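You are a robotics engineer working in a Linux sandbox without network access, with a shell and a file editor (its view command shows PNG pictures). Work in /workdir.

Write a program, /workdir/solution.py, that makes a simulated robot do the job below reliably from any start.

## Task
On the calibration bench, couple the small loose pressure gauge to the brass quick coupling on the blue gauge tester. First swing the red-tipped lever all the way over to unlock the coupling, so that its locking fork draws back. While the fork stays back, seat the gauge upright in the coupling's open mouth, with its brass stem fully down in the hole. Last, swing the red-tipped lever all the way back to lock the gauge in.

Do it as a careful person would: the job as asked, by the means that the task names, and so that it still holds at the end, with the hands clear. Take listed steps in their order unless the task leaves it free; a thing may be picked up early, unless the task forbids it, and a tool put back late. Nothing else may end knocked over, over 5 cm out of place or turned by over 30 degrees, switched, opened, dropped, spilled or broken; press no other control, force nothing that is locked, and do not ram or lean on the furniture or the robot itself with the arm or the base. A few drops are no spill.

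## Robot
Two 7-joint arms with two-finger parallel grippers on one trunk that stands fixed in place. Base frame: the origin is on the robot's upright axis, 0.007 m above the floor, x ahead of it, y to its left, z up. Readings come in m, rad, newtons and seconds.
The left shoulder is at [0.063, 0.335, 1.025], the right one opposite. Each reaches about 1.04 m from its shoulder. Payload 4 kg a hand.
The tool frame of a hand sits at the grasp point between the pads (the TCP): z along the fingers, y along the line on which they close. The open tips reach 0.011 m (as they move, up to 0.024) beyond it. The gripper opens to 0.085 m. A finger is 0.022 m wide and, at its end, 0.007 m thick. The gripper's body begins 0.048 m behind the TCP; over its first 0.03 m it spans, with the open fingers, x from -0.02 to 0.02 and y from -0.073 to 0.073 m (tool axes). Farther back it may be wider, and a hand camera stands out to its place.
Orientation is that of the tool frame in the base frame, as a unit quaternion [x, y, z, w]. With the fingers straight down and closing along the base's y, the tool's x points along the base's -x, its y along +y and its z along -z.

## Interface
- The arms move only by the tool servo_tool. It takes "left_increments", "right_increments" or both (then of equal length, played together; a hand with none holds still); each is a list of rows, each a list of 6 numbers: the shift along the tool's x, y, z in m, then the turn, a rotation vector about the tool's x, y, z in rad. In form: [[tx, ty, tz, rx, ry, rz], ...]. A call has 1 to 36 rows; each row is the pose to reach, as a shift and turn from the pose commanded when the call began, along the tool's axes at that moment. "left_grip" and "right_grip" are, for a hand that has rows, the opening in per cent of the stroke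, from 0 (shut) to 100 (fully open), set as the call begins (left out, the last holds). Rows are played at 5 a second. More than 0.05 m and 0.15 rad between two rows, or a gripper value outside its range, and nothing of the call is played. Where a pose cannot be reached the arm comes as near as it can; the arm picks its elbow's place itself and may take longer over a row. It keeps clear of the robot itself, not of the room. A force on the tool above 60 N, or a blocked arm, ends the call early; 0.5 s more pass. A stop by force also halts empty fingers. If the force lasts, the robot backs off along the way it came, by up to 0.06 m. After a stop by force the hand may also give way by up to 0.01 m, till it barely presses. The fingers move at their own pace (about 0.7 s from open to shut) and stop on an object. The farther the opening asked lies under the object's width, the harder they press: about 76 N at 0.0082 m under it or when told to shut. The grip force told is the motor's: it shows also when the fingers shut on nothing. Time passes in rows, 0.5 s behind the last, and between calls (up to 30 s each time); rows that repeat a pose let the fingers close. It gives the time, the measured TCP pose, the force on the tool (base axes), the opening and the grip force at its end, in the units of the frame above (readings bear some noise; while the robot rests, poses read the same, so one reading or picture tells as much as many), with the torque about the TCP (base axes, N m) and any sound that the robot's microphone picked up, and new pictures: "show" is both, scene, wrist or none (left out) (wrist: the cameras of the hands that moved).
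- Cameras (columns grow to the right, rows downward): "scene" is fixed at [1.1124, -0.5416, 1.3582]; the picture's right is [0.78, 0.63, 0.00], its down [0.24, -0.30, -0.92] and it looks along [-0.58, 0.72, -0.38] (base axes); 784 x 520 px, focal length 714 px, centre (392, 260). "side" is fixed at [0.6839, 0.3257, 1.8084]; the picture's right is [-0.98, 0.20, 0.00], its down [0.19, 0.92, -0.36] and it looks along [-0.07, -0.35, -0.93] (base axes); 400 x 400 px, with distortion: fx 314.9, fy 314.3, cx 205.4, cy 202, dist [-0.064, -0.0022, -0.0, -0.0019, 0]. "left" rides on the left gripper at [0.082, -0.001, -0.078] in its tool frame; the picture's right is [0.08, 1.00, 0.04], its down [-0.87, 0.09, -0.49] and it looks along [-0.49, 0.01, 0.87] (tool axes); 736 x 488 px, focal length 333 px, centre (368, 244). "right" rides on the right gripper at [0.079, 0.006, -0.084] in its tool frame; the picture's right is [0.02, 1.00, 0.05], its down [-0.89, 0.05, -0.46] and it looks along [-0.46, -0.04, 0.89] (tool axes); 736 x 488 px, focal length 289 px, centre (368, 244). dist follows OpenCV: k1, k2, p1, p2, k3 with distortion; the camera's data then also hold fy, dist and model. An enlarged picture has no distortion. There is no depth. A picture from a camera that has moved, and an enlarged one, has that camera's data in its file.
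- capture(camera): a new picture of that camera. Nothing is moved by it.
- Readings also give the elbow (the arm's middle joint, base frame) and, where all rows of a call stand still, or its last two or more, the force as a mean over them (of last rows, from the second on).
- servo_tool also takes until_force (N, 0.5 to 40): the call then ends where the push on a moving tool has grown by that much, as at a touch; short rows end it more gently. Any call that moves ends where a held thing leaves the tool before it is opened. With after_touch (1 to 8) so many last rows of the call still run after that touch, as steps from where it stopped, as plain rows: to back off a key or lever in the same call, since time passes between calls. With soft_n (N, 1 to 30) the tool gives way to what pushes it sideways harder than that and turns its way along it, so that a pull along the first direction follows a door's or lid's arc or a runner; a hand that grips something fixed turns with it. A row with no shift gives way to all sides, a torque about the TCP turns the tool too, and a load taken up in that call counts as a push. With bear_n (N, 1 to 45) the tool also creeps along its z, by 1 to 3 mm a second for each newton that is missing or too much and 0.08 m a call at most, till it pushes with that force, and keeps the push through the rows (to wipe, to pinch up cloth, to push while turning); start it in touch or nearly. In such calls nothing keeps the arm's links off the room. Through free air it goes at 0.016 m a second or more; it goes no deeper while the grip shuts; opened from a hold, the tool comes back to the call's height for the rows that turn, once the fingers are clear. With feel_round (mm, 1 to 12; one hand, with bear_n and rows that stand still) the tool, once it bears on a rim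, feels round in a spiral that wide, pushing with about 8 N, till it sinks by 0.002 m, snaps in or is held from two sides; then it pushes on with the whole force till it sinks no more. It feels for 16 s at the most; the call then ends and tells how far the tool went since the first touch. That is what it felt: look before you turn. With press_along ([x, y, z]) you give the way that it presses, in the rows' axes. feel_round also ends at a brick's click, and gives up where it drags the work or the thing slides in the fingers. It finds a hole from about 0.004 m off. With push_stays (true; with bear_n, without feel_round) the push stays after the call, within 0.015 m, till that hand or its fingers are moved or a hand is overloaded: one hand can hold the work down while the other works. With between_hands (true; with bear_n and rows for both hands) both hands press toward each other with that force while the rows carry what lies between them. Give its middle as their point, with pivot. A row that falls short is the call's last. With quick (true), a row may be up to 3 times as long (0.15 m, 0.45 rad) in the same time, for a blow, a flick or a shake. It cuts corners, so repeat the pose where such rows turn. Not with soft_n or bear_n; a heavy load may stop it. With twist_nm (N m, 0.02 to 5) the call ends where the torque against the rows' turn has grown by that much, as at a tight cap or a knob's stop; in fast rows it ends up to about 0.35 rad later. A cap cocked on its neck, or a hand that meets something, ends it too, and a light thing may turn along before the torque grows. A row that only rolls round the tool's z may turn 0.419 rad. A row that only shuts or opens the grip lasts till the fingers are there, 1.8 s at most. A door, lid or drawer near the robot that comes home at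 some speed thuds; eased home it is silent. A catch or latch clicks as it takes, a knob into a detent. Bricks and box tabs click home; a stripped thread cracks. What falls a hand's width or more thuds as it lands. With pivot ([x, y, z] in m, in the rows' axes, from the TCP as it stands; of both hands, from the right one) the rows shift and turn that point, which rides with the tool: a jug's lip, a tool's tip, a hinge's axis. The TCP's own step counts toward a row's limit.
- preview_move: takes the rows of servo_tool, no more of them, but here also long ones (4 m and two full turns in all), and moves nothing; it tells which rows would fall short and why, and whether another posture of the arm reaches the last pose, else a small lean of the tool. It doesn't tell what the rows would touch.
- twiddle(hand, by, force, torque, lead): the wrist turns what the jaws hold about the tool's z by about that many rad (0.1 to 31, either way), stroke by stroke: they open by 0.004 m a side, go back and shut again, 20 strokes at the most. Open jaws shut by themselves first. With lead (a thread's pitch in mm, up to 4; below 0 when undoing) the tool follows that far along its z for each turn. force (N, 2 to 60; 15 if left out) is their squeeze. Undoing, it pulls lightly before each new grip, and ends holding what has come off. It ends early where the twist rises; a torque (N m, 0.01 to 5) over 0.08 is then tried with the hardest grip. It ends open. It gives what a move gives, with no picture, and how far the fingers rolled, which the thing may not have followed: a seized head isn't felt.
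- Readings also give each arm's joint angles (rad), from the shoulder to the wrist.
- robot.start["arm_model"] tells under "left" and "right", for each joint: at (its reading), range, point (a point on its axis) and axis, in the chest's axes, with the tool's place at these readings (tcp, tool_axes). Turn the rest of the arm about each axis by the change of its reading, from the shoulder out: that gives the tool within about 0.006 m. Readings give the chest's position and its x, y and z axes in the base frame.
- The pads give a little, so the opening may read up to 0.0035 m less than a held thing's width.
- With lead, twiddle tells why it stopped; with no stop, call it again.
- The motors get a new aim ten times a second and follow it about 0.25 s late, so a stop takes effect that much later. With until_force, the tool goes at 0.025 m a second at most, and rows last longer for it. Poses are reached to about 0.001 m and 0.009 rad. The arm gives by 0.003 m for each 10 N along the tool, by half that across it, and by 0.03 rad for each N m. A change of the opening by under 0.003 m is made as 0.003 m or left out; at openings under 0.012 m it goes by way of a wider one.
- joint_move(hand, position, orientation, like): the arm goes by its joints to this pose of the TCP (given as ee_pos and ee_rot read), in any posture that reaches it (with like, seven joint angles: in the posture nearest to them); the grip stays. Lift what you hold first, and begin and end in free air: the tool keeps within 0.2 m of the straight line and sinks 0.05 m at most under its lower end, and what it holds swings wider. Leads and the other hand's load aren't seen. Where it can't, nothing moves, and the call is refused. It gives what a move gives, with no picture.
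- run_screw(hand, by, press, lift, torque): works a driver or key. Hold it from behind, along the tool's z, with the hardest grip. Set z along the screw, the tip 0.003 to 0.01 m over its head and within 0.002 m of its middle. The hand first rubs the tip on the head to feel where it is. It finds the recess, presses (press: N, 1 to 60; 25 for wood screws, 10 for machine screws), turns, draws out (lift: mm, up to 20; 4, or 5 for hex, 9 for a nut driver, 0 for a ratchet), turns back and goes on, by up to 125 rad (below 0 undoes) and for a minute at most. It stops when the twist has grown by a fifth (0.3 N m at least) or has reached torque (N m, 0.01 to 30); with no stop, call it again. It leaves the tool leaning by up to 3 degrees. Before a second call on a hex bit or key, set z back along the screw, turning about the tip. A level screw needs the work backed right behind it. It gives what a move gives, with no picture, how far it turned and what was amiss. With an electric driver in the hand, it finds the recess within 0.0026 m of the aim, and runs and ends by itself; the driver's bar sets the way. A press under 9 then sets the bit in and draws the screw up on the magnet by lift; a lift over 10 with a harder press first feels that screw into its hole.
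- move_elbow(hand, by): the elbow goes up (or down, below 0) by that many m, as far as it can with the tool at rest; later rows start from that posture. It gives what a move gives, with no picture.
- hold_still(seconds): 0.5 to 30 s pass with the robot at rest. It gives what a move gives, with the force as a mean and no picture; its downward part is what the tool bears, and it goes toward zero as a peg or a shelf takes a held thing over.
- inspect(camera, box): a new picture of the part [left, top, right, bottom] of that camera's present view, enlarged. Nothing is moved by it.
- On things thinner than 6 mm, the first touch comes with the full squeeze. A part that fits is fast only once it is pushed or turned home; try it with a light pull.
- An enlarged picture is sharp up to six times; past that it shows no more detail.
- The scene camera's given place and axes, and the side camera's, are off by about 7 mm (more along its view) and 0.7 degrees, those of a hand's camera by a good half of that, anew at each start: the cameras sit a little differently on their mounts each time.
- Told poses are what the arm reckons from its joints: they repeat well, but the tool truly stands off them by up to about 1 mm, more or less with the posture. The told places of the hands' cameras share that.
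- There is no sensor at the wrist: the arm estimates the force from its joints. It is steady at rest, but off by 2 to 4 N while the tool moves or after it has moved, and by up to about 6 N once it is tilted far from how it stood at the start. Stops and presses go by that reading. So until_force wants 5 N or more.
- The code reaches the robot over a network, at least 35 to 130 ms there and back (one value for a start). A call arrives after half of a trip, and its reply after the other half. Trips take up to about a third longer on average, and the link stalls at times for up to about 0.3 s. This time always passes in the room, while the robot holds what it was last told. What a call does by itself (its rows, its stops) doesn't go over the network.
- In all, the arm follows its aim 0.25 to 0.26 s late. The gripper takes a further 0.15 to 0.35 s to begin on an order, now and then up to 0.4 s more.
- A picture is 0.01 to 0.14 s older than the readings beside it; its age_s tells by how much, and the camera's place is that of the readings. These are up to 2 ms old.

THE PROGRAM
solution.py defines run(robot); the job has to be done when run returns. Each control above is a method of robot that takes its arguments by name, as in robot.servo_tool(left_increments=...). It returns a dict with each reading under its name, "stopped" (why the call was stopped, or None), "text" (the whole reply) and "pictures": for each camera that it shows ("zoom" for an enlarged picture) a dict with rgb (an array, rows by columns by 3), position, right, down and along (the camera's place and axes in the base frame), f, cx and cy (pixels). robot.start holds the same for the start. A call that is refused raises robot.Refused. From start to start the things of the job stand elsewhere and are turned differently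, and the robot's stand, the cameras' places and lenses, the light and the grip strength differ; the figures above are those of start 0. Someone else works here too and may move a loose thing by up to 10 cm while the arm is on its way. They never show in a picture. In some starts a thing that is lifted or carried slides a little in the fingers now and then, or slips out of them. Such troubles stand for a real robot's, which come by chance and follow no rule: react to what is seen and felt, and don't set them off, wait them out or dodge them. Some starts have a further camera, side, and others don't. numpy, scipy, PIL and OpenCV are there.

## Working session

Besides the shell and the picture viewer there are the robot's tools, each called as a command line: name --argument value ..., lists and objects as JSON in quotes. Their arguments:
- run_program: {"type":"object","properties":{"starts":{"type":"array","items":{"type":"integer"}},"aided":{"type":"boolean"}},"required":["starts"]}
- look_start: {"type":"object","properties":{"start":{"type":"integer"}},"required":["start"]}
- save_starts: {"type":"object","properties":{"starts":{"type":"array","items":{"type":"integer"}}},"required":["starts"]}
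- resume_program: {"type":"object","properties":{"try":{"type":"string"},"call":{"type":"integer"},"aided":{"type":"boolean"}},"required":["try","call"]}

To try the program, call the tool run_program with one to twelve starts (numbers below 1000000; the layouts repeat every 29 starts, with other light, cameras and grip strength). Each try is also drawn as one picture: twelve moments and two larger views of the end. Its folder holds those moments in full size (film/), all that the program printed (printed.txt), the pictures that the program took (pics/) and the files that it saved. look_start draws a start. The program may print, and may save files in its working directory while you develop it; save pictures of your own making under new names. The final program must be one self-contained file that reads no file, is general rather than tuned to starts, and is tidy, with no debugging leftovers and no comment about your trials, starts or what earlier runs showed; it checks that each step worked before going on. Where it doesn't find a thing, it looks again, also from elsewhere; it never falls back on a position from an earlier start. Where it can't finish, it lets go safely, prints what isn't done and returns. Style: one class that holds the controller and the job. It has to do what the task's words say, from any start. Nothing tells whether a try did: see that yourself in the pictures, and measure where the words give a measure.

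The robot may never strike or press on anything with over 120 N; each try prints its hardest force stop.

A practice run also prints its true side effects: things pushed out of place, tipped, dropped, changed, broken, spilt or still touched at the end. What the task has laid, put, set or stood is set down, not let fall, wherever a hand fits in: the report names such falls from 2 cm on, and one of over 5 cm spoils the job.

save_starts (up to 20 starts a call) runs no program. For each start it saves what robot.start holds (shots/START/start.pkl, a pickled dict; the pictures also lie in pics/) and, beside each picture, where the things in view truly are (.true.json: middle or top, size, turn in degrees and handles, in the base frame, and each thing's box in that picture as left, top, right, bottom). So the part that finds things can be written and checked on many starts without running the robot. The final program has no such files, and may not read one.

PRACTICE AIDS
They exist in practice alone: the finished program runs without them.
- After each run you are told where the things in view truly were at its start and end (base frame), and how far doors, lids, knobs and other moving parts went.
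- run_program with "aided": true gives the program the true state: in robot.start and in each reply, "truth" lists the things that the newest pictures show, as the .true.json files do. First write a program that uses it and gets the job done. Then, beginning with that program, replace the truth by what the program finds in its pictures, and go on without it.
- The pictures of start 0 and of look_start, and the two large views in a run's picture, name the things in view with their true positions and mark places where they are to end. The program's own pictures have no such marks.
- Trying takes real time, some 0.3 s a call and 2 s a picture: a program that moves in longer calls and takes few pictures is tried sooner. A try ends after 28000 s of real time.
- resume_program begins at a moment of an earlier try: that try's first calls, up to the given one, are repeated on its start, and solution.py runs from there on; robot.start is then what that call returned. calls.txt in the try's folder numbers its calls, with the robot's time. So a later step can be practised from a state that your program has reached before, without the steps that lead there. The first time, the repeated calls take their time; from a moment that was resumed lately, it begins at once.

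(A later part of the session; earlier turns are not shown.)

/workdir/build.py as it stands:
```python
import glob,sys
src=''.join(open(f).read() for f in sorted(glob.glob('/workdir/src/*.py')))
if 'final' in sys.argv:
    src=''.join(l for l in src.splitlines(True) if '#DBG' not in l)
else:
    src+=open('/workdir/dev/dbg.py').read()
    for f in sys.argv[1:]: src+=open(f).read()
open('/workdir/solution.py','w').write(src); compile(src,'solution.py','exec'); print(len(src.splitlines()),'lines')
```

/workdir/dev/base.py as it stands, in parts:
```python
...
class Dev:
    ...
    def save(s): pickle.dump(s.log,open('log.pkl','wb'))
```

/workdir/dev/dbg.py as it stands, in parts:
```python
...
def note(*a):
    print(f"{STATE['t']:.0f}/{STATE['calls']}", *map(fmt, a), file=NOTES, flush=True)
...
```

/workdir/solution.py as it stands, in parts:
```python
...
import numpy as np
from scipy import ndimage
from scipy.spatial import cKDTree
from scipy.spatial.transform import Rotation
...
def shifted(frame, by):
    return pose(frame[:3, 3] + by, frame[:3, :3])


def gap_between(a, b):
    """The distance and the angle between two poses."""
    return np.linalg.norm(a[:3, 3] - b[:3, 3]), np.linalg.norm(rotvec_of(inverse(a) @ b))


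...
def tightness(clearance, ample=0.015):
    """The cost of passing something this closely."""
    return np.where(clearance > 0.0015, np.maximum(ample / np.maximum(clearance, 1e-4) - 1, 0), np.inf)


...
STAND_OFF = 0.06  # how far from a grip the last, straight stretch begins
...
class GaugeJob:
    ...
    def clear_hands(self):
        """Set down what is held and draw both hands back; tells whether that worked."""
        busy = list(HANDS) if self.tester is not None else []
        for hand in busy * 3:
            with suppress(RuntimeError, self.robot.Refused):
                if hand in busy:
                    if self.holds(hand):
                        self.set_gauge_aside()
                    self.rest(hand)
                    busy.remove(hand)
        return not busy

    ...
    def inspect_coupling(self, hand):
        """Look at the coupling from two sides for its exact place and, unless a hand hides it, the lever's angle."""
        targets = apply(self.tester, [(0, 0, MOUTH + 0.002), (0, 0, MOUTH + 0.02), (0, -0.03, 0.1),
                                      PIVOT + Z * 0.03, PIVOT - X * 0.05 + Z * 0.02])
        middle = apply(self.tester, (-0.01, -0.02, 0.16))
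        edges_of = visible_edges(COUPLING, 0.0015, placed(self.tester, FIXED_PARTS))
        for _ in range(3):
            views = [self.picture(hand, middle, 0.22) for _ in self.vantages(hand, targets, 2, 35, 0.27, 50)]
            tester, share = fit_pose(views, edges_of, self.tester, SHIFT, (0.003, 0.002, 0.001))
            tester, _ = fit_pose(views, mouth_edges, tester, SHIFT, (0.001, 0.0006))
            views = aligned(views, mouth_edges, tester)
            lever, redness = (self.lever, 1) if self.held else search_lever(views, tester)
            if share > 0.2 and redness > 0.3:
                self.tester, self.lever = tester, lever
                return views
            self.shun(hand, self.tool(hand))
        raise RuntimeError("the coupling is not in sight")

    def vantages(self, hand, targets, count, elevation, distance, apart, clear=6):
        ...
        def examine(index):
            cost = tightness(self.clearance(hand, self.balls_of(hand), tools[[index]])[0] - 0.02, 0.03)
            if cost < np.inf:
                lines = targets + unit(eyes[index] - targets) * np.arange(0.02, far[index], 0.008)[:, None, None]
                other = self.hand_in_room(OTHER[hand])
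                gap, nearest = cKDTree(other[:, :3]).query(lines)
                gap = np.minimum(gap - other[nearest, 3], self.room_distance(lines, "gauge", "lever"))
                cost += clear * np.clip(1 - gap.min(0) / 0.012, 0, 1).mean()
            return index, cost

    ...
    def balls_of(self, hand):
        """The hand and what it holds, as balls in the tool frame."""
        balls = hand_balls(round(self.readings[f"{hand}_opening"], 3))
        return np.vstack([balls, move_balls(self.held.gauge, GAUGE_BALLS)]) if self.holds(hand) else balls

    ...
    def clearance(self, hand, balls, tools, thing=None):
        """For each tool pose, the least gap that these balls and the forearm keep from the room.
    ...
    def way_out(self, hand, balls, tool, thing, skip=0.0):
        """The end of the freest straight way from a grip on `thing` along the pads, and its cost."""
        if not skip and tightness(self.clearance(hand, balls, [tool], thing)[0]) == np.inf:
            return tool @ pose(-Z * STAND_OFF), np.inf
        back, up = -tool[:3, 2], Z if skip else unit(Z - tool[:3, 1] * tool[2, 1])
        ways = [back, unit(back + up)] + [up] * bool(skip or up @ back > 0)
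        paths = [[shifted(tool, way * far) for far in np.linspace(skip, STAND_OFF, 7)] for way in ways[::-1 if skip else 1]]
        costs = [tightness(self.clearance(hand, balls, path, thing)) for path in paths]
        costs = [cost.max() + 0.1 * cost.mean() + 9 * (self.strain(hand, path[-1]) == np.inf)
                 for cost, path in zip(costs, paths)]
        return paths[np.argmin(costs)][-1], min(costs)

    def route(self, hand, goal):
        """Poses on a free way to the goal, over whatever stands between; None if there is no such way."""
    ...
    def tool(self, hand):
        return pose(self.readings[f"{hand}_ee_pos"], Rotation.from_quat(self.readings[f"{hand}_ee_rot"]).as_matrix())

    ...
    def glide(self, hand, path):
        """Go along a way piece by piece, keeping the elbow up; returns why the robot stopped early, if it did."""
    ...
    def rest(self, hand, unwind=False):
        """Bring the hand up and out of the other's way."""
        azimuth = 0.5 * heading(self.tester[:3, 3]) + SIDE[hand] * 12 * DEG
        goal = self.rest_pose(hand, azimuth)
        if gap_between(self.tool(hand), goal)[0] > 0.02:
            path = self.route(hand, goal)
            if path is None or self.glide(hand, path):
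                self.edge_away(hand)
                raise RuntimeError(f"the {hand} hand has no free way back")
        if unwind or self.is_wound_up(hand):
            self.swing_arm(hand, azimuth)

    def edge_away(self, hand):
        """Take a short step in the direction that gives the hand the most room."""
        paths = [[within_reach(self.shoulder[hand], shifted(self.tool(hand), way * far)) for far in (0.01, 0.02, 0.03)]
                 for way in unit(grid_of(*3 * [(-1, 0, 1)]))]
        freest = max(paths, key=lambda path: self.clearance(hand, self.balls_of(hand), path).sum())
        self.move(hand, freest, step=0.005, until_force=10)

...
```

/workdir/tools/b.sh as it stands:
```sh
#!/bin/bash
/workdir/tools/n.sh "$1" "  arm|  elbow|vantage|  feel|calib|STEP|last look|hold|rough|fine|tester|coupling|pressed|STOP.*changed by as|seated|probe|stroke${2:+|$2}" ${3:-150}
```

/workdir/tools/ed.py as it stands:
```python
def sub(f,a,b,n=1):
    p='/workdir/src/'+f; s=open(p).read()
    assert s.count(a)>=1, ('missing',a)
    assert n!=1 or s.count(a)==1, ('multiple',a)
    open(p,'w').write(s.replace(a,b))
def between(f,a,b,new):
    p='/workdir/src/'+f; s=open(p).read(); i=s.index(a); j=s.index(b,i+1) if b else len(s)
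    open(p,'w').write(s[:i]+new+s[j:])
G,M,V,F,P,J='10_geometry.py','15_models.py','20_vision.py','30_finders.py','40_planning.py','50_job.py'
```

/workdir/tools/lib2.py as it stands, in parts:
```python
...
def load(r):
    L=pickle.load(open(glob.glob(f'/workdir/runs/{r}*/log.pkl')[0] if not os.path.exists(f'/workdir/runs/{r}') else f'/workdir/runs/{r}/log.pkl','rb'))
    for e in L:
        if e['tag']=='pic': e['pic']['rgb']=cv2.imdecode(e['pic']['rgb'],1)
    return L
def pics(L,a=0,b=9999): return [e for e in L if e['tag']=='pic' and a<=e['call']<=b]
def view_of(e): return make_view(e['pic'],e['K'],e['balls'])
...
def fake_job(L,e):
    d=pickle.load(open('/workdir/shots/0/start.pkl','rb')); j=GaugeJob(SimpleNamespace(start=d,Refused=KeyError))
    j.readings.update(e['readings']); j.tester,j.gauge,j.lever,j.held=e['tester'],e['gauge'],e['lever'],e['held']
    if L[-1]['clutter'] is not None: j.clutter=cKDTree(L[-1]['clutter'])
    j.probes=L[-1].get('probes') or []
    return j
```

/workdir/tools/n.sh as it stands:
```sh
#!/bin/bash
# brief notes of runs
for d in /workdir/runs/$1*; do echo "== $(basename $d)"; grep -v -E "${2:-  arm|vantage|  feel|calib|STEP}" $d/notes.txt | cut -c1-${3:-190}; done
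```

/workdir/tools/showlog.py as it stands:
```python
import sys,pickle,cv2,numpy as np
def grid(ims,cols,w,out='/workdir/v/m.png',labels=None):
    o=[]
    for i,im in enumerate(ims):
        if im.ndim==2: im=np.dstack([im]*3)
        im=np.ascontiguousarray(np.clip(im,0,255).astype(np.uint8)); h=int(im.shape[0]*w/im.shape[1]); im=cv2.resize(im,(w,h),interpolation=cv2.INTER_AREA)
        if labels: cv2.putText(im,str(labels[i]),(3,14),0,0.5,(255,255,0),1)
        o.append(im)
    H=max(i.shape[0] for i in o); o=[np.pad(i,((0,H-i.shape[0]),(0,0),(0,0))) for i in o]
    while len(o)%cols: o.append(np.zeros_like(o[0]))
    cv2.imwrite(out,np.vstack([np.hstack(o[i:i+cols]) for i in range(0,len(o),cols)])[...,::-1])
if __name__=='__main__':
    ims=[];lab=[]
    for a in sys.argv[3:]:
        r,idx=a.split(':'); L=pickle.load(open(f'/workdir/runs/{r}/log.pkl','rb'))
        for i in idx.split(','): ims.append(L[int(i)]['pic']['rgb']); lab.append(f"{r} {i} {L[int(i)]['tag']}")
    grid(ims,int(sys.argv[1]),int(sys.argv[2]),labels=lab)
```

```bash
cd /workdir/tools; cat > /tmp/e.py <<'EOF'
from ed import *
sub(J,'''            cost = tightness(self.clearance(hand, self.balls_of(hand), tools[[index]])[0] - 0.02, 0.03)
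''','''            with_headroom = [tools[index], shifted(tools[index], Z * 0.04)]
            cost = tightness(self.clearance(hand, self.balls_of(hand), with_headroom).min() - 0.02, 0.03)
''')
between(J,'''        if gap_between(self.tool(hand), goal)[0] > 0.02:
            path = self.route(hand, goal)''','''        if unwind or self.is_wound_up''','''        for _ in range(3):
            if gap_between(self.tool(hand), goal)[0] < 0.02:
                break
            path = self.route(hand, goal)
            if path is not None and not self.glide(hand, path):
                break
            self.edge_away(hand)
        else:
            raise RuntimeError(f"the {hand} hand has no free way back")
''')
sub(J,'''        for hand in busy * 3:''','''        for hand in busy * 2:''')
sub(G,'from scipy import ndimage\n','')
sub(J,'''        paths = [[shifted(tool, way * far) for far in np.linspace(skip, STAND_OFF, 7)] for way in ways[::-1 if skip else 1]]
''','''        paths = [[shifted(tool, way * far) for far in np.linspace(skip, STAND_OFF, 7)]
                 for way in (ways[::-1] if skip else ways)]
''')
sub(J,'''        """The end of the freest straight way from a grip on `thing` along the pads, and its cost."""''','''        """The end of the freest straight way from a grip on `thing` along the pads, and its cost.

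        A load starts in touch with its support: for it, `skip` m go unchecked and straight up is preferred.
        """''')
EOF
python3 - < /tmp/e.py; cd ..; python3 build.py; cat > tools/lint.py <<'EOF'
import ast,sys,builtins
src=open('/workdir/solution.py').read(); t=ast.parse(src)
loads={n.id for n in ast.walk(t) if isinstance(n,ast.Name) and isinstance(n.ctx,ast.Load)}|{n.attr for n in ast.walk(t) if isinstance(n,ast.Attribute) and isinstance(n.ctx,ast.Load)}
defs=set(dir(builtins))
for n in ast.walk(t):
    if isinstance(n,(ast.FunctionDef,ast.ClassDef)):
        defs.add(n.name)
        if n.name not in loads and n.name!='__init__': print('unused def',n.name)
    if isinstance(n,ast.Name) and isinstance(n.ctx,ast.Store): defs.add(n.id)
    if isinstance(n,ast.arg): defs.add(n.arg)
    if isinstance(n,ast.alias):
        defs.add(n.asname or n.name)
        if (n.asname or n.name) not in loads: print('unused import',n.name)
    if isinstance(n,ast.FunctionDef):
        l={m.id for m in ast.walk(n) if isinstance(m,ast.Name) and isinstance(m.ctx,ast.Load)}
        s={m.id for m in ast.walk(n) if isinstance(m,ast.Name) and isinstance(m.ctx,ast.Store)}|{a.arg for a in n.args.args}
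        if s-l-{'_','self'}: print('unused local',n.name,s-l-{'_','self'})
for n in t.body:
    if isinstance(n,ast.Assign):
        for m in ast.walk(n.targets[0]):
            if isinstance(m,ast.Name) and m.id not in loads: print('unused const',m.id)
for n in ast.walk(t):
    if isinstance(n,ast.Name) and n.id not in defs: print('undefined',n.id)
for i,l in enumerate(src.split('\n')):
    if len(l)>120: print('long',i+1,len(l))
    if any(w in l.lower() for w in ('truth','open(','dbg','note(')): print('leftover',i+1,l)
EOF
```

```text
1641 lines
```

run_program --starts '[216,217,218,219,220,221,222,223,224,225,226,227]' --aided false

```text
start 216: the program ran to its end; ended at 485 s after 234 calls; force stops 0; side effects: none; picture: runs/034_start216/film.png
truly, at the start (base frame, m): gauge comparator port lock middle [0.884, 0.0, 0.948], turned to 80.0 degrees (shut 0.0, open 80.0); pressure gauge middle [0.955, -0.173, 0.908], turned -135.0 degrees; gauge comparator test port top [0.918, 0.055, 0.957], turned -92.0 degrees; gauge comparator screw pump middle [0.666, 0.163, 0.999], turned to -0.0 degrees (shut 0.0, open 3600.0); temperature probe middle [0.715, -0.207, 0.935], turned -125.0 degrees; temperature probe middle [0.762, -0.314, 0.935], turned -100.0 degrees; temperature probe middle [0.735, -0.39, 0.935], turned -92.0 degrees
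truly, at the end (base frame, m): gauge comparator port lock middle [0.884, 0.0, 0.948], turned to 80.0 degrees (shut 0.0, open 80.0); pressure gauge middle [0.917, 0.055, 1.008], turned -111.0 degrees; gauge comparator test port top [0.918, 0.055, 0.957], turned -92.0 degrees; temperature probe middle [0.735, -0.39, 0.935], turned -92.0 degrees; temperature probe middle [0.762, -0.314, 0.935], turned -100.0 degrees
truly, parts that move: gauge comparator port lock turns from 0 (shut) to 80 (open) degrees: 80 at the start, 0 to 80 on the way, 80 at the end; gauge comparator screw pump turns from 0 (shut) to 3600 (open) degrees: -0 at the start, -0 to -0 on the way, -0 at the end; dry block calibrator power switch turns from 0 (shut) to 56 (open) degrees: -0 at the start, -0 to -0 on the way, -0 at the end; dry block calibrator heat knob turns from 0 (shut) to 120 (open) degrees: 0 at the start, 0 to 0 on the way, 0 at the end; gauge comparator locking fork slides from 0 (shut) to 18 (open) mm: 18 at the start, 0 to 18 on the way, 18 at the end; gauge comparator vent valve turns from 0 (shut) to 90 (open) degrees: 0 at the start, 0 to 0 on the way, 0 at the end; calibration bench gauges drawer slides from 0 (shut) to 326 (open) mm: 0 at the start, 0 to 0 on the way, 0 at the end; calibration bench sensors drawer slides from 0 (shut) to 326 (open) mm: 43.8 at the start, 43.8 to 43.8 on the way, 43.8 at the end

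start 217: the program ran to its end; ended at 511 s after 249 calls; force stops 0; side effects: none; picture: runs/034_start217/film.png
truly, at the start (base frame, m): gauge comparator port lock middle [0.848, 0.128, 0.942], turned to 80.0 degrees (shut 0.0, open 80.0); pressure gauge middle [0.693, -0.056, 0.902], turned -163.0 degrees; gauge comparator test port top [0.876, 0.187, 0.951], turned -85.0 degrees; gauge comparator screw pump middle [0.614, 0.265, 0.994], turned to -0.0 degrees (shut 0.0, open 3600.0); temperature probe middle [0.719, -0.112, 0.929], turned -102.0 degrees; gauge comparator vent valve middle [0.743, 0.386, 0.92], turned to 0.0 degrees (shut 0.0, open 90.0); temperature probe middle [0.762, -0.181, 0.929], turned -54.0 degrees
truly, at the end (base frame, m): gauge comparator port lock middle [0.848, 0.128, 0.942], turned to 80.0 degrees (shut 0.0, open 80.0); pressure gauge middle [0.877, 0.187, 1.002], turned 104.0 degrees; gauge comparator test port top [0.876, 0.187, 0.951], turned -85.0 degrees; gauge comparator screw pump middle [0.614, 0.265, 0.994], turned to -0.0 degrees (shut 0.0, open 3600.0); temperature probe middle [0.779, -0.317, 0.929], turned -137.0 degrees
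truly, parts that move: gauge comparator port lock turns from 0 (shut) to 80 (open) degrees: 80 at the start, -0 to 80 on the way, 80 at the end; gauge comparator screw pump turns from 0 (shut) to 3600 (open) degrees: -0 at the start, -0 to -0 on the way, -0 at the end; gauge comparator vent valve turns from 0 (shut) to 90 (open) degrees: 0 at the start, 0 to 0 on the way, 0 at the end; dry block calibrator power switch turns from 0 (shut) to 56 (open) degrees: -0 at the start, -0 to -0 on the way, -0 at the end; dry block calibrator heat knob turns from 0 (shut) to 120 (open) degrees: 0 at the start, 0 to 0 on the way, 0 at the end; gauge comparator locking fork slides from 0 (shut) to 18 (open) mm: 18 at the start, -0 to 18 on the way, 18 at the end; calibration bench gauges drawer slides from 0 (shut) to 326 (open) mm: 55.4 at the start, 55.4 to 55.4 on the way, 55.4 at the end; vibration calibrator power switch turns from 0 (shut) to 56 (open) degrees: -0 at the start, -0 to -0 on the way, -0 at the end

start 218: the program ran to its end; ended at 388 s after 195 calls; force stops 0; side effects: none; picture: runs/034_start218/film.png
truly, at the start (base frame, m): gauge comparator port lock middle [0.802, 0.084, 0.946], turned to 80.0 degrees (shut 0.0, open 80.0); pressure gauge middle [0.604, 0.151, 0.906], turned 13.0 degrees; gauge comparator test port top [0.829, 0.143, 0.955], turned -84.0 degrees; gauge comparator screw pump middle [0.565, 0.216, 0.997], turned to -0.0 degrees (shut 0.0, open 3600.0); temperature probe middle [0.692, -0.183, 0.933], turned -84.0 degrees; temperature probe middle [0.699, -0.253, 0.933], turned -84.0 degrees; gauge comparator vent valve middle [0.691, 0.339, 0.923], turned to 0.0 degrees (shut 0.0, open 90.0)
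truly, at the end (base frame, m): gauge comparator port lock middle [0.802, 0.084, 0.946], turned to 80.0 degrees (shut 0.0, open 80.0); pressure gauge middle [0.828, 0.142, 1.006], turned -14.0 degrees; gauge comparator test port top [0.829, 0.143, 0.955], turned -84.0 degrees; temperature probe middle [0.707, -0.323, 0.933], turned -84.0 degrees; temperature probe middle [0.699, -0.253, 0.933], turned -84.0 degrees; gauge comparator screw pump middle [0.565, 0.216, 0.997], turned to -0.0 degrees (shut 0.0, open 3600.0); temperature probe middle [0.692, -0.183, 0.933], turned -84.0 degrees
truly, parts that move: gauge comparator port lock turns from 0 (shut) to 80 (open) degrees: 80 at the start, -0 to 80 on the way, 80 at the end; gauge comparator screw pump turns from 0 (shut) to 3600 (open) degrees: -0 at the start, -0 to -0 on the way, -0 at the end; gauge comparator vent valve turns from 0 (shut) to 90 (open) degrees: 0 at the start, 0 to 0 on the way, 0 at the end; dry block calibrator power switch turns from 0 (shut) to 56 (open) degrees: -0 at the start, -0 to -0 on the way, -0 at the end; dry block calibrator heat knob turns from 0 (shut) to 120 (open) degrees: 0 at the start, 0 to 0 on the way, 0 at the end; gauge comparator locking fork slides from 0 (shut) to 18 (open) mm: 18 at the start, 0 to 18 on the way, 18 at the end; calibration bench gauges drawer slides from 0 (shut) to 326 (open) mm: 0 at the start, 0 to 0 on the way, 0 at the end; calibration bench sensors drawer slides from 0 (shut) to 326 (open) mm: 0 at the start, 0 to 0 on the way, 0 at the end

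start 219: the program ran to its end; ended at 405 s after 209 calls; force stops 0; side effects: none; picture: runs/034_start219/film.png
truly, at the start (base frame, m): gauge comparator port lock middle [0.852, 0.007, 0.943], turned to 80.0 degrees (shut 0.0, open 80.0); pressure gauge middle [0.949, -0.071, 0.903], turned -104.0 degrees; gauge comparator test port top [0.883, 0.064, 0.952], turned -88.0 degrees; temperature probe middle [0.721, -0.251, 0.93], turned -88.0 degrees; gauge comparator screw pump middle [0.625, 0.157, 0.994], turned to -0.0 degrees (shut 0.0, open 3600.0); temperature probe middle [0.723, -0.321, 0.93], turned -88.0 degrees; temperature probe middle [0.725, -0.391, 0.93], turned -88.0 degrees
truly, at the end (base frame, m): gauge comparator port lock middle [0.852, 0.007, 0.943], turned to 80.0 degrees (shut 0.0, open 80.0); pressure gauge middle [0.882, 0.065, 1.003], turned -108.0 degrees; gauge comparator test port top [0.883, 0.064, 0.952], turned -88.0 degrees; temperature probe middle [0.725, -0.391, 0.93], turned -88.0 degrees; temperature probe middle [0.723, -0.321, 0.93], turned -88.0 degrees; temperature probe middle [0.721, -0.251, 0.93], turned -88.0 degrees
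truly, parts that move: gauge comparator port lock turns from 0 (shut) to 80 (open) degrees: 80 at the start, -0 to 80 on the way, 80 at the end; gauge comparator screw pump turns from 0 (shut) to 3600 (open) degrees: -0 at the start, -0 to -0 on the way, -0 at the end; dry block calibrator power switch turns from 0 (shut) to 56 (open) degrees: -0 at the start, -0 to -0 on the way, -0 at the end; dry block calibrator heat knob turns from 0 (shut) to 120 (open) degrees: 0 at the start, 0 to 0 on the way, 0 at the end; gauge comparator locking fork slides from 0 (shut) to 18 (open) mm: 18 at the start, -0 to 18 on the way, 18 at the end; gauge comparator vent valve turns from 0 (shut) to 90 (open) degrees: 0 at the start, 0 to 0 on the way, 0 at the end; vibration calibrator power switch turns from 0 (shut) to 56 (open) degrees: -0 at the start, -0 to -0 on the way, -0 at the end; calibration bench gauges drawer slides from 0 (shut) to 326 (open) mm: 0 at the start, 0 to 0 on the way, 0 at the end

start 220: the program ran to its end; ended at 287 s after 174 calls; force stops 0; side effects: none; picture: runs/034_start220/film.png
truly, at the start (base frame, m): gauge comparator port lock middle [0.775, 0.073, 0.933], turned to 80.0 degrees (shut 0.0, open 80.0); pressure gauge middle [0.686, -0.248, 0.893], turned -75.0 degrees; gauge comparator test port top [0.81, 0.128, 0.942], turned -93.0 degrees; gauge comparator screw pump middle [0.56, 0.239, 0.984], turned to -0.0 degrees (shut 0.0, open 3600.0); temperature probe middle [0.611, -0.224, 0.92], turned -108.0 degrees; temperature probe middle [0.645, -0.152, 0.92], turned -93.0 degrees; temperature probe middle [0.62, -0.314, 0.92], turned -93.0 degrees; gauge comparator vent valve middle [0.703, 0.343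, 0.91], turned to 0.0 degrees (shut 0.0, open 90.0); gauge comparator locking fork middle [0.811, 0.14, 0.952], slid to 0.018 (shut 0.0, open 0.018)
truly, at the end (base frame, m): gauge comparator port lock middle [0.807, 0.072, 0.96], turned to 0.0 degrees (shut 0.0, open 80.0); pressure gauge middle [0.686, -0.248, 0.893], turned -75.0 degrees; gauge comparator test port top [0.81, 0.128, 0.942], turned -93.0 degrees; temperature probe middle [0.62, -0.314, 0.92], turned -93.0 degrees; temperature probe middle [0.611, -0.224, 0.92], turned -108.0 degrees; gauge comparator screw pump middle [0.56, 0.239, 0.984], turned to -0.0 degrees (shut 0.0, open 3600.0)
truly, parts that move: gauge comparator port lock turns from 0 (shut) to 80 (open) degrees: 80 at the start, -0 to 80 on the way, 0 at the end; gauge comparator screw pump turns from 0 (shut) to 3600 (open) degrees: -0 at the start, -0 to -0 on the way, -0 at the end; gauge comparator vent valve turns from 0 (shut) to 90 (open) degrees: 0 at the start, 0 to 0 on the way, 0 at the end; gauge comparator locking fork slides from 0 (shut) to 18 (open) mm: 18 at the start, 0 to 18 on the way, 0 at the end; dry block calibrator heat knob turns from 0 (shut) to 120 (open) degrees: 0 at the start, 0 to 0 on the way, 0 at the end; dry block calibrator power switch turns from 0 (shut) to 56 (open) degrees: -0 at the start, -0 to -0 on the way, -0 at the end; vibration calibrator power switch turns from 0 (shut) to 56 (open) degrees: -0 at the start, -0 to -0 on the way, -0 at the end; calibration bench adaptors drawer slides from 0 (shut) to 326 (open) mm: 0 at the start, 0 to 0 on the way, 0 at the end
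Not done: seating the gauge, locking the gauge in (no grip on the gauge is free).

start 221: the program ran to its end; ended at 329 s after 179 calls; force stops 0; side effects: none; picture: runs/034_start221/film.png
truly, at the start (base frame, m): gauge comparator port lock middle [0.777, -0.243, 0.94], turned to 80.0 degrees (shut 0.0, open 80.0); pressure gauge middle [0.798, -0.319, 0.9], turned 94.0 degrees; gauge comparator test port top [0.837, -0.22, 0.949], turned -129.0 degrees; gauge comparator screw pump middle [0.701, 0.018, 0.991], turned to -0.0 degrees (shut 0.0, open 3600.0); temperature probe middle [0.467, -0.41, 0.927], turned -129.0 degrees; temperature probe middle [0.511, -0.355, 0.927], turned -129.0 degrees; temperature probe middle [0.423, -0.465, 0.927], turned -129.0 degrees; dry block calibrator power switch middle [0.589, -0.454, 0.899], turned to -0.0 degrees (shut 0.0, open 56.0); dry block calibrator heat knob middle [0.552, -0.507, 0.901], turned to 0.0 degrees (shut 0.0, open 120.0)
truly, at the end (base frame, m): gauge comparator port lock middle [0.777, -0.243, 0.94], turned to 80.0 degrees (shut 0.0, open 80.0); pressure gauge middle [0.837, -0.22, 1.0], turned 112.0 degrees; gauge comparator test port top [0.837, -0.22, 0.949], turned -129.0 degrees; temperature probe middle [0.467, -0.41, 0.927], turned -129.0 degrees; temperature probe middle [0.423, -0.465, 0.927], turned -129.0 degrees; temperature probe middle [0.511, -0.355, 0.927], turned -129.0 degrees; dry block calibrator heat knob middle [0.552, -0.507, 0.901], turned to 0.0 degrees (shut 0.0, open 120.0); dry block calibrator power switch middle [0.589, -0.454, 0.899], turned to -0.0 degrees (shut 0.0, open 56.0)
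truly, parts that move: gauge comparator port lock turns from 0 (shut) to 80 (open) degrees: 80 at the start, -0 to 80 on the way, 80 at the end; gauge comparator screw pump turns from 0 (shut) to 3600 (open) degrees: -0 at the start, -0 to -0 on the way, -0 at the end; dry block calibrator power switch turns from 0 (shut) to 56 (open) degrees: -0 at the start, -0 to -0 on the way, -0 at the end; dry block calibrator heat knob turns from 0 (shut) to 120 (open) degrees: 0 at the start, 0 to 0 on the way, 0 at the end; gauge comparator locking fork slides from 0 (shut) to 18 (open) mm: 18 at the start, -0 to 18 on the way, 18 at the end; gauge comparator vent valve turns from 0 (shut) to 90 (open) degrees: 0 at the start, 0 to 0 on the way, 0 at the end; calibration bench gauges drawer slides from 0 (shut) to 326 (open) mm: 0 at the start, 0 to 0 on the way, 0 at the end; calibration bench sensors drawer slides from 0 (shut) to 326 (open) mm: 0 at the start, 0 to 0 on the way, 0 at the end

start 222: the program ran to its end; ended at 378 s after 193 calls; force stops 0; side effects: none; picture: runs/034_start222/film.png
truly, at the start (base frame, m): gauge comparator port lock middle [0.808, 0.005, 0.95], turned to 80.0 degrees (shut 0.0, open 80.0); pressure gauge middle [0.583, -0.234, 0.911], turned -87.0 degrees; gauge comparator test port top [0.844, 0.058, 0.96], turned -94.0 degrees; gauge comparator screw pump middle [0.598, 0.177, 1.002], turned to -0.0 degrees (shut 0.0, open 3600.0); temperature probe middle [0.615, -0.365, 0.938], turned -82.0 degrees; temperature probe middle [0.681, -0.252, 0.938], turned -44.0 degrees; temperature probe middle [0.676, -0.317, 0.938], turned -118.0 degrees; dry block calibrator power switch middle [0.772, -0.275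, 0.909], turned to -0.0 degrees (shut 0.0, open 56.0)
truly, at the end (base frame, m): gauge comparator port lock middle [0.808, 0.005, 0.95], turned to 80.0 degrees (shut 0.0, open 80.0); pressure gauge middle [0.845, 0.059, 1.011], turned -24.0 degrees; gauge comparator test port top [0.844, 0.058, 0.96], turned -94.0 degrees; temperature probe middle [0.615, -0.365, 0.938], turned -82.0 degrees; temperature probe middle [0.676, -0.317, 0.938], turned -118.0 degrees; temperature probe middle [0.681, -0.252, 0.938], turned -44.0 degrees; gauge comparator screw pump middle [0.598, 0.177, 1.002], turned to -0.0 degrees (shut 0.0, open 3600.0)
truly, parts that move: gauge comparator port lock turns from 0 (shut) to 80 (open) degrees: 80 at the start, -0 to 80 on the way, 80 at the end; gauge comparator screw pump turns from 0 (shut) to 3600 (open) degrees: -0 at the start, -0 to -0 on the way, -0 at the end; dry block calibrator power switch turns from 0 (shut) to 56 (open) degrees: -0 at the start, -0 to -0 on the way, -0 at the end; dry block calibrator heat knob turns from 0 (shut) to 120 (open) degrees: 0 at the start, 0 to 0 on the way, 0 at the end; gauge comparator locking fork slides from 0 (shut) to 18 (open) mm: 18 at the start, -0 to 18 on the way, 18 at the end; gauge comparator vent valve turns from 0 (shut) to 90 (open) degrees: 0 at the start, 0 to 0 on the way, 0 at the end; calibration bench gauges drawer slides from 0 (shut) to 326 (open) mm: 0 at the start, 0 to 0 on the way, 0 at the end; vibration calibrator power switch turns from 0 (shut) to 56 (open) degrees: -0 at the start, -0 to -0 on the way, -0 at the end

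start 223: the program ran to its end; ended at 381 s after 199 calls; force stops 0; side effects: none; picture: runs/034_start223/film.png
truly, at the start (base frame, m): gauge comparator port lock middle [0.773, -0.03, 0.947], turned to 80.0 degrees (shut 0.0, open 80.0); pressure gauge middle [0.612, -0.009, 0.907], turned -126.0 degrees; gauge comparator test port top [0.806, 0.025, 0.956], turned -91.0 degrees; gauge comparator screw pump middle [0.552, 0.128, 0.998], turned to -0.0 degrees (shut 0.0, open 3600.0); temperature probe middle [0.633, -0.283, 0.934], turned -91.0 degrees; temperature probe middle [0.632, -0.353, 0.934], turned -91.0 degrees; temperature probe middle [0.632, -0.423, 0.934], turned -91.0 degrees; dry block calibrator power switch middle [0.756, -0.312, 0.906], turned to -0.0 degrees (shut 0.0, open 56.0); gauge comparator vent valve middle [0.692, 0.236, 0.924], turned to 0.0 degrees (shut 0.0, open 90.0)
truly, at the end (base frame, m): gauge comparator port lock middle [0.773, -0.03, 0.947], turned to 80.0 degrees (shut 0.0, open 80.0); pressure gauge middle [0.805, 0.025, 1.007], turned -151.0 degrees; gauge comparator test port top [0.806, 0.025, 0.956], turned -91.0 degrees; temperature probe middle [0.632, -0.423, 0.934], turned -91.0 degrees; temperature probe middle [0.632, -0.353, 0.934], turned -91.0 degrees; temperature probe middle [0.633, -0.283, 0.934], turned -91.0 degrees
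truly, parts that move: gauge comparator port lock turns from 0 (shut) to 80 (open) degrees: 80 at the start, -0 to 80 on the way, 80 at the end; gauge comparator screw pump turns from 0 (shut) to 3600 (open) degrees: -0 at the start, -0 to -0 on the way, -0 at the end; dry block calibrator power switch turns from 0 (shut) to 56 (open) degrees: -0 at the start, -0 to -0 on the way, -0 at the end; gauge comparator vent valve turns from 0 (shut) to 90 (open) degrees: 0 at the start, 0 to 0 on the way, 0 at the end; dry block calibrator heat knob turns from 0 (shut) to 120 (open) degrees: 0 at the start, 0 to 0 on the way, 0 at the end; gauge comparator locking fork slides from 0 (shut) to 18 (open) mm: 18 at the start, -0 to 18 on the way, 18 at the end; calibration bench gauges drawer slides from 0 (shut) to 326 (open) mm: 0 at the start, 0 to 0 on the way, 0 at the end; calibration bench sensors drawer slides from 0 (shut) to 326 (open) mm: 0 at the start, 0 to 0 on the way, 0 at the end

start 224: the program ran to its end; ended at 600 s after 324 calls; force stops 0; side effects: none; picture: runs/034_start224/film.png
truly, at the start (base frame, m): gauge comparator port lock middle [0.757, 0.221, 0.95], turned to 80.0 degrees (shut 0.0, open 80.0); pressure gauge middle [0.908, 0.069, 0.91], turned 156.0 degrees; gauge comparator test port top [0.783, 0.28, 0.959], turned -83.0 degrees; temperature probe middle [0.666, 0.003, 0.937], turned -76.0 degrees; temperature probe middle [0.677, -0.077, 0.937], turned -101.0 degrees; temperature probe middle [0.666, -0.187, 0.937], turned -83.0 degrees; gauge comparator screw pump middle [0.518, 0.35, 1.001], turned to -0.0 degrees (shut 0.0, open 3600.0); dry block calibrator power switch middle [0.775, -0.061,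 0.909], turned to -0.0 degrees (shut 0.0, open 56.0); dry block calibrator heat knob middle [0.786, -0.124, 0.911], turned to 0.0 degrees (shut 0.0, open 120.0)
truly, at the end (base frame, m): gauge comparator port lock middle [0.757, 0.221, 0.95], turned to 80.0 degrees (shut 0.0, open 80.0); pressure gauge middle [0.782, 0.28, 1.01], turned 76.0 degrees; gauge comparator test port top [0.783, 0.28, 0.959], turned -83.0 degrees; gauge comparator screw pump middle [0.518, 0.35, 1.001], turned to -0.0 degrees (shut 0.0, open 3600.0); temperature probe middle [0.666, -0.187, 0.937], turned -83.0 degrees; gauge comparator vent valve middle [0.643, 0.475, 0.927], turned to 0.0 degrees (shut 0.0, open 90.0)
truly, parts that move: gauge comparator port lock turns from 0 (shut) to 80 (open) degrees: 80 at the start, 0 to 80 on the way, 80 at the end; gauge comparator screw pump turns from 0 (shut) to 3600 (open) degrees: -0 at the start, -0 to -0 on the way, -0 at the end; dry block calibrator power switch turns from 0 (shut) to 56 (open) degrees: -0 at the start, -0 to -0 on the way, -0 at the end; dry block calibrator heat knob turns from 0 (shut) to 120 (open) degrees: 0 at the start, 0 to 0 on the way, 0 at the end; gauge comparator locking fork slides from 0 (shut) to 18 (open) mm: 18 at the start, 0 to 18 on the way, 18 at the end; gauge comparator vent valve turns from 0 (shut) to 90 (open) degrees: 0 at the start, 0 to 0 on the way, 0 at the end; calibration bench gauges drawer slides from 0 (shut) to 326 (open) mm: 0 at the start, 0 to 0 on the way, 0 at the end; calibration bench sensors drawer slides from 0 (shut) to 326 (open) mm: 43.1 at the start, 43.1 to 43.1 on the way, 43.1 at the end

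start 225: the program ran to its end; ended at 330 s after 179 calls; force stops 0; side effects: none; picture: runs/034_start225/film.png
truly, at the start (base frame, m): gauge comparator port lock middle [0.589, 0.54, 0.948], turned to 80.0 degrees (shut 0.0, open 80.0); pressure gauge middle [0.59, 0.387, 0.909], turned -136.0 degrees; gauge comparator test port top [0.573, 0.603, 0.958], turned -45.0 degrees; gauge comparator screw pump middle [0.322, 0.491, 1.0], turned to -0.0 degrees (shut 0.0, open 3600.0); gauge comparator vent valve middle [0.341, 0.667, 0.926], turned to 0.0 degrees (shut 0.0, open 90.0); temperature probe middle [0.674, 0.264, 0.936], turned -45.0 degrees; temperature probe middle [0.724, 0.215, 0.936], turned -45.0 degrees; gauge comparator locking fork middle [0.564, 0.611, 0.968], slid to 0.018 (shut 0.0, open 0.018); temperature probe middle [0.774, 0.166, 0.936], turned -45.0 degrees
truly, at the end (base frame, m): gauge comparator port lock middle [0.589, 0.54, 0.948], turned to 80.0 degrees (shut 0.0, open 80.0); pressure gauge middle [0.572, 0.602, 1.009], turned -155.0 degrees; gauge comparator test port top [0.573, 0.603, 0.958], turned -45.0 degrees; gauge comparator screw pump middle [0.322, 0.491, 1.0], turned to -0.0 degrees (shut 0.0, open 3600.0); gauge comparator locking fork middle [0.564, 0.611, 0.968], slid to 0.018 (shut 0.0, open 0.018); gauge comparator vent valve middle [0.341, 0.667, 0.926], turned to 0.0 degrees (shut 0.0, open 90.0)
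truly, parts that move: gauge comparator port lock turns from 0 (shut) to 80 (open) degrees: 80 at the start, -0 to 80 on the way, 80 at the end; gauge comparator screw pump turns from 0 (shut) to 3600 (open) degrees: -0 at the start, -0 to -0 on the way, -0 at the end; gauge comparator vent valve turns from 0 (shut) to 90 (open) degrees: 0 at the start, 0 to 0 on the way, 0 at the end; gauge comparator locking fork slides from 0 (shut) to 18 (open) mm: 18 at the start, -0 to 18 on the way, 18 at the end; dry block calibrator power switch turns from 0 (shut) to 56 (open) degrees: -0 at the start, -0 to -0 on the way, -0 at the end; dry block calibrator heat knob turns from 0 (shut) to 120 (open) degrees: 0 at the start, 0 to 0 on the way, 0 at the end; calibration bench gauges drawer slides from 0 (shut) to 326 (open) mm: 0 at the start, 0 to 0 on the way, 0 at the end; calibration bench sensors drawer slides from 0 (shut) to 326 (open) mm: 0 at the start, 0 to 0 on the way, 0 at the end

start 226: the program ran to its end; ended at 354 s after 192 calls; force stops 0; side effects: none; picture: runs/034_start226/film.png
truly, at the start (base frame, m): gauge comparator port lock middle [0.806, -0.02, 0.942], turned to 80.0 degrees (shut 0.0, open 80.0); pressure gauge middle [0.575, -0.282, 0.902], turned 98.0 degrees; gauge comparator test port top [0.841, 0.035, 0.951], turned -92.0 degrees; gauge comparator screw pump middle [0.59, 0.145, 0.993], turned to -0.0 degrees (shut 0.0, open 3600.0); temperature probe middle [0.638, -0.277, 0.929], turned -107.0 degrees; temperature probe middle [0.675, -0.341, 0.929], turned -99.0 degrees; temperature probe middle [0.653, -0.408, 0.929], turned -92.0 degrees; gauge comparator vent valve middle [0.733, 0.249, 0.919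], turned to 0.0 degrees (shut 0.0, open 90.0); dry block calibrator power switch middle [0.78, -0.301, 0.901], turned to -0.0 degrees (shut 0.0, open 56.0)
truly, at the end (base frame, m): gauge comparator port lock middle [0.806, -0.02, 0.942], turned to 80.0 degrees (shut 0.0, open 80.0); pressure gauge middle [0.84, 0.034, 1.002], turned 168.0 degrees; gauge comparator test port top [0.841, 0.035, 0.951], turned -92.0 degrees; temperature probe middle [0.653, -0.408, 0.929], turned -92.0 degrees; temperature probe middle [0.675, -0.341, 0.929], turned -99.0 degrees; temperature probe middle [0.638, -0.277, 0.929], turned -107.0 degrees
truly, parts that move: gauge comparator port lock turns from 0 (shut) to 80 (open) degrees: 80 at the start, -0 to 80 on the way, 80 at the end; gauge comparator screw pump turns from 0 (shut) to 3600 (open) degrees: -0 at the start, -0 to -0 on the way, -0 at the end; gauge comparator vent valve turns from 0 (shut) to 90 (open) degrees: 0 at the start, 0 to 0 on the way, 0 at the end; dry block calibrator power switch turns from 0 (shut) to 56 (open) degrees: -0 at the start, -0 to -0 on the way, -0 at the end; dry block calibrator heat knob turns from 0 (shut) to 120 (open) degrees: 0 at the start, 0 to 0 on the way, 0 at the end; gauge comparator locking fork slides from 0 (shut) to 18 (open) mm: 18 at the start, -0 to 18 on the way, 18 at the end; calibration bench gauges drawer slides from 0 (shut) to 326 (open) mm: 0 at the start, 0 to 0 on the way, 0 at the end; vibration calibrator power switch turns from 0 (shut) to 56 (open) degrees: -0 at the start, -0 to -0 on the way, -0 at the end

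start 227: the program ran to its end; ended at 468 s after 260 calls; force stops 0; side effects: none; picture: runs/034_start227/film.png
truly, at the start (base frame, m): gauge comparator port lock middle [0.588, 0.479, 0.947], turned to 80.0 degrees (shut 0.0, open 80.0); pressure gauge middle [0.768, 0.508, 0.908], turned 81.0 degrees; gauge comparator test port top [0.578, 0.543, 0.957], turned -51.0 degrees; gauge comparator screw pump middle [0.318, 0.459, 0.999], turned to -0.0 degrees (shut 0.0, open 3600.0); gauge comparator vent valve middle [0.355, 0.632, 0.925], turned to 0.0 degrees (shut 0.0, open 90.0); gauge comparator locking fork middle [0.57, 0.553, 0.967], slid to 0.018 (shut 0.0, open 0.018); temperature probe middle [0.643, 0.196, 0.935], turned -51.0 degrees; temperature probe middle [0.687, 0.141, 0.935], turned -51.0 degrees; temperature probe middle [0.732, 0.087, 0.935], turned -51.0 degrees
truly, at the end (base frame, m): gauge comparator port lock middle [0.588, 0.479, 0.947], turned to 80.0 degrees (shut 0.0, open 80.0); pressure gauge middle [0.578, 0.542, 1.008], turned 110.0 degrees; gauge comparator test port top [0.578, 0.543, 0.957], turned -51.0 degrees; gauge comparator screw pump middle [0.318, 0.459, 0.999], turned to -0.0 degrees (shut 0.0, open 3600.0); gauge comparator locking fork middle [0.57, 0.553, 0.967], slid to 0.018 (shut 0.0, open 0.018); gauge comparator vent valve middle [0.355, 0.632, 0.925], turned to 0.0 degrees (shut 0.0, open 90.0)
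truly, parts that move: gauge comparator port lock turns from 0 (shut) to 80 (open) degrees: 80 at the start, -0 to 80 on the way, 80 at the end; gauge comparator screw pump turns from 0 (shut) to 3600 (open) degrees: -0 at the start, -0 to -0 on the way, -0 at the end; gauge comparator vent valve turns from 0 (shut) to 90 (open) degrees: 0 at the start, 0 to 0 on the way, 0 at the end; gauge comparator locking fork slides from 0 (shut) to 18 (open) mm: 18 at the start, -0 to 18 on the way, 18 at the end; dry block calibrator power switch turns from 0 (shut) to 56 (open) degrees: -0 at the start, -0 to -0 on the way, -0 at the end; dry block calibrator heat knob turns from 0 (shut) to 120 (open) degrees: 0 at the start, 0 to 0 on the way, 0 at the end; calibration bench gauges drawer slides from 0 (shut) to 326 (open) mm: 0 at the start, 0 to 0 on the way, 0 at the end; calibration bench sensors drawer slides from 0 (shut) to 326 (open) mm: 0 at the start, 0 to 0 on the way, 0 at the end
```

```bash
cd /workdir; bash tools/b.sh 034 "load|held" 125; cat tools/replan.py; cat > /tmp/b.py <<'EOF'
exec(open('/workdir/tools/lib2.py').read())
L=load('034_start220')
P=pics(L,10,60)
print([e['call'] for e in P])
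j=fake_job(L,P[-1])
ims=[]
for e in (P[2],P[6],P[7],P[4]):
    v=view_of(e); ims.append(cv2.resize(np.clip(v.rgb,0,255).astype(np.uint8),(736,488)))
from PIL import Image
Image.fromarray(np.vstack([np.hstack(ims[:2]),np.hstack(ims[2:])])).save('/tmp/a.png')
EOF
python3 /tmp/b.py
```

```text
== 034_start216
151/88 pick right 0.068 2.7 cost 7.6 (az -14 tilt 63 roll 53) seat (az 9 tilt 63 roll 53)
265/142 SHORT 18 left hand would fall short: row 16 (row 16: the arm would meet the robot's body; short by 0.01 m and 0.017 r
== 034_start217
176/91 pick left 0.024 0 cost 1.1 (az 17 tilt 70 roll -0) seat (az -5 tilt 70 roll -0)
204/105 SETBACK the gauge slipped out of the fingers
288/145 pick left 0.068 2.7 cost 5.6 (az 1 tilt 55 roll 15) seat (az 15 tilt 90 roll -45)
== 034_start218
160/88 pick left 0.024 0 cost 0.855 (az 13 tilt 50 roll -0) seat (az -14 tilt 50 roll -0)
== 034_start219
185/94 pick right 0.068 2.7 cost 5.6 (az 8 tilt 69 roll 49) seat (az 4 tilt 69 roll 49)
== 034_start220
132/81 SETBACK no grip on the gauge is free
187/111 SETBACK no grip on the gauge is free
232/141 SETBACK no grip on the gauge is free
279/171 SETBACK no grip on the gauge is free
== 034_start221
151/84 pick right 0.068 2.0 cost 4.2 (az 27 tilt 56 roll 37) seat (az 44 tilt 56 roll 37)
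== 034_start222
178/93 pick left 0.024 0 cost 0.368 (az -87 tilt 50 roll -0) seat (az -24 tilt 50 roll -0)
== 034_start223
195/103 pick right 0.024 0 cost 0.877 (az 54 tilt 50 roll 0) seat (az 29 tilt 50 roll 0)
== 034_start224
140/83 pick left 0.024 0 cost 0.0073 (az -25 tilt 60 roll -0) seat (az -3 tilt 60 roll -0)
182/104 SETBACK the gauge slipped out of the fingers
242/137 pick left 0.024 0 cost 12.8 (az 23 tilt 55 roll -3) seat False
298/164 aside 3.7 [-170.0 -120.0 68.0] (az -120 tilt 10 roll -180)
394/218 pick left 0.068 1.5 cost 5.0 (az 57 tilt 30 roll 179) seat (az -13 tilt 60 roll 0)
489/270 SHORT 14 left hand would fall short: row 12, 13, 14 (row 12: joint 1, 6 at its end (1 is at the shoulder); short by 0
== 034_start225
150/86 pick left 0.024 0 cost 0.486 (az 44 tilt 30 roll -0) seat (az 25 tilt 30 roll -0)
== 034_start226
162/92 pick left 0.024 0 cost 1.0 (az -82 tilt 70 roll 0) seat (az -12 tilt 70 roll -0)
== 034_start227
69/42 SHORT 16 left hand would fall short: row 10, 11, 12, 13, 14, 15, 16 (row 10: joint 1 at its end (1 is at the shoulder);
164/98 pick left 0.068 1.1 cost 1.4 (az -9 tilt 40 roll -0) seat (az 9 tilt 40 roll 0)
262/149 pick left 0.068 1.2 cost 1.3 (az -8 tilt 42 roll -23) seat (az 2 tilt 42 roll -23)
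import sys; sys.path.insert(0,'tools')
from lib2 import *
for r in sys.argv[1:]:
    L=load(r); e=[p for p in pics(L) if p['gauge'] is not None][0]; j=fake_job(L,e); j.lever=0; j.held=None
    seen=[]
    for p in pics(L):
        g=p['gauge']
        if g is not None and not j.is_in_seat(g) and any(x['tag']=='fine' and np.allclose(x['frame'][:3,3],g[:3,3],atol=.002) for x in L) and not any(gap_between(g,s)[0]<0.01 for s in seen) and len(seen)<2:
            g=[x['frame'] for x in L if x['tag']=='fine' and np.allclose(x['frame'][:3,3],g[:3,3],atol=.002)][0]
            seen.append(g); j.gauge=g; t=time.time(); print(r,end=' ')
            try: j.plan_pick()
            except RuntimeError as x: print(x)
            print('    t',round(time.time()-t,1))
[13, 16, 20, 24, 28, 32, 36, 40, 44, 54]
```

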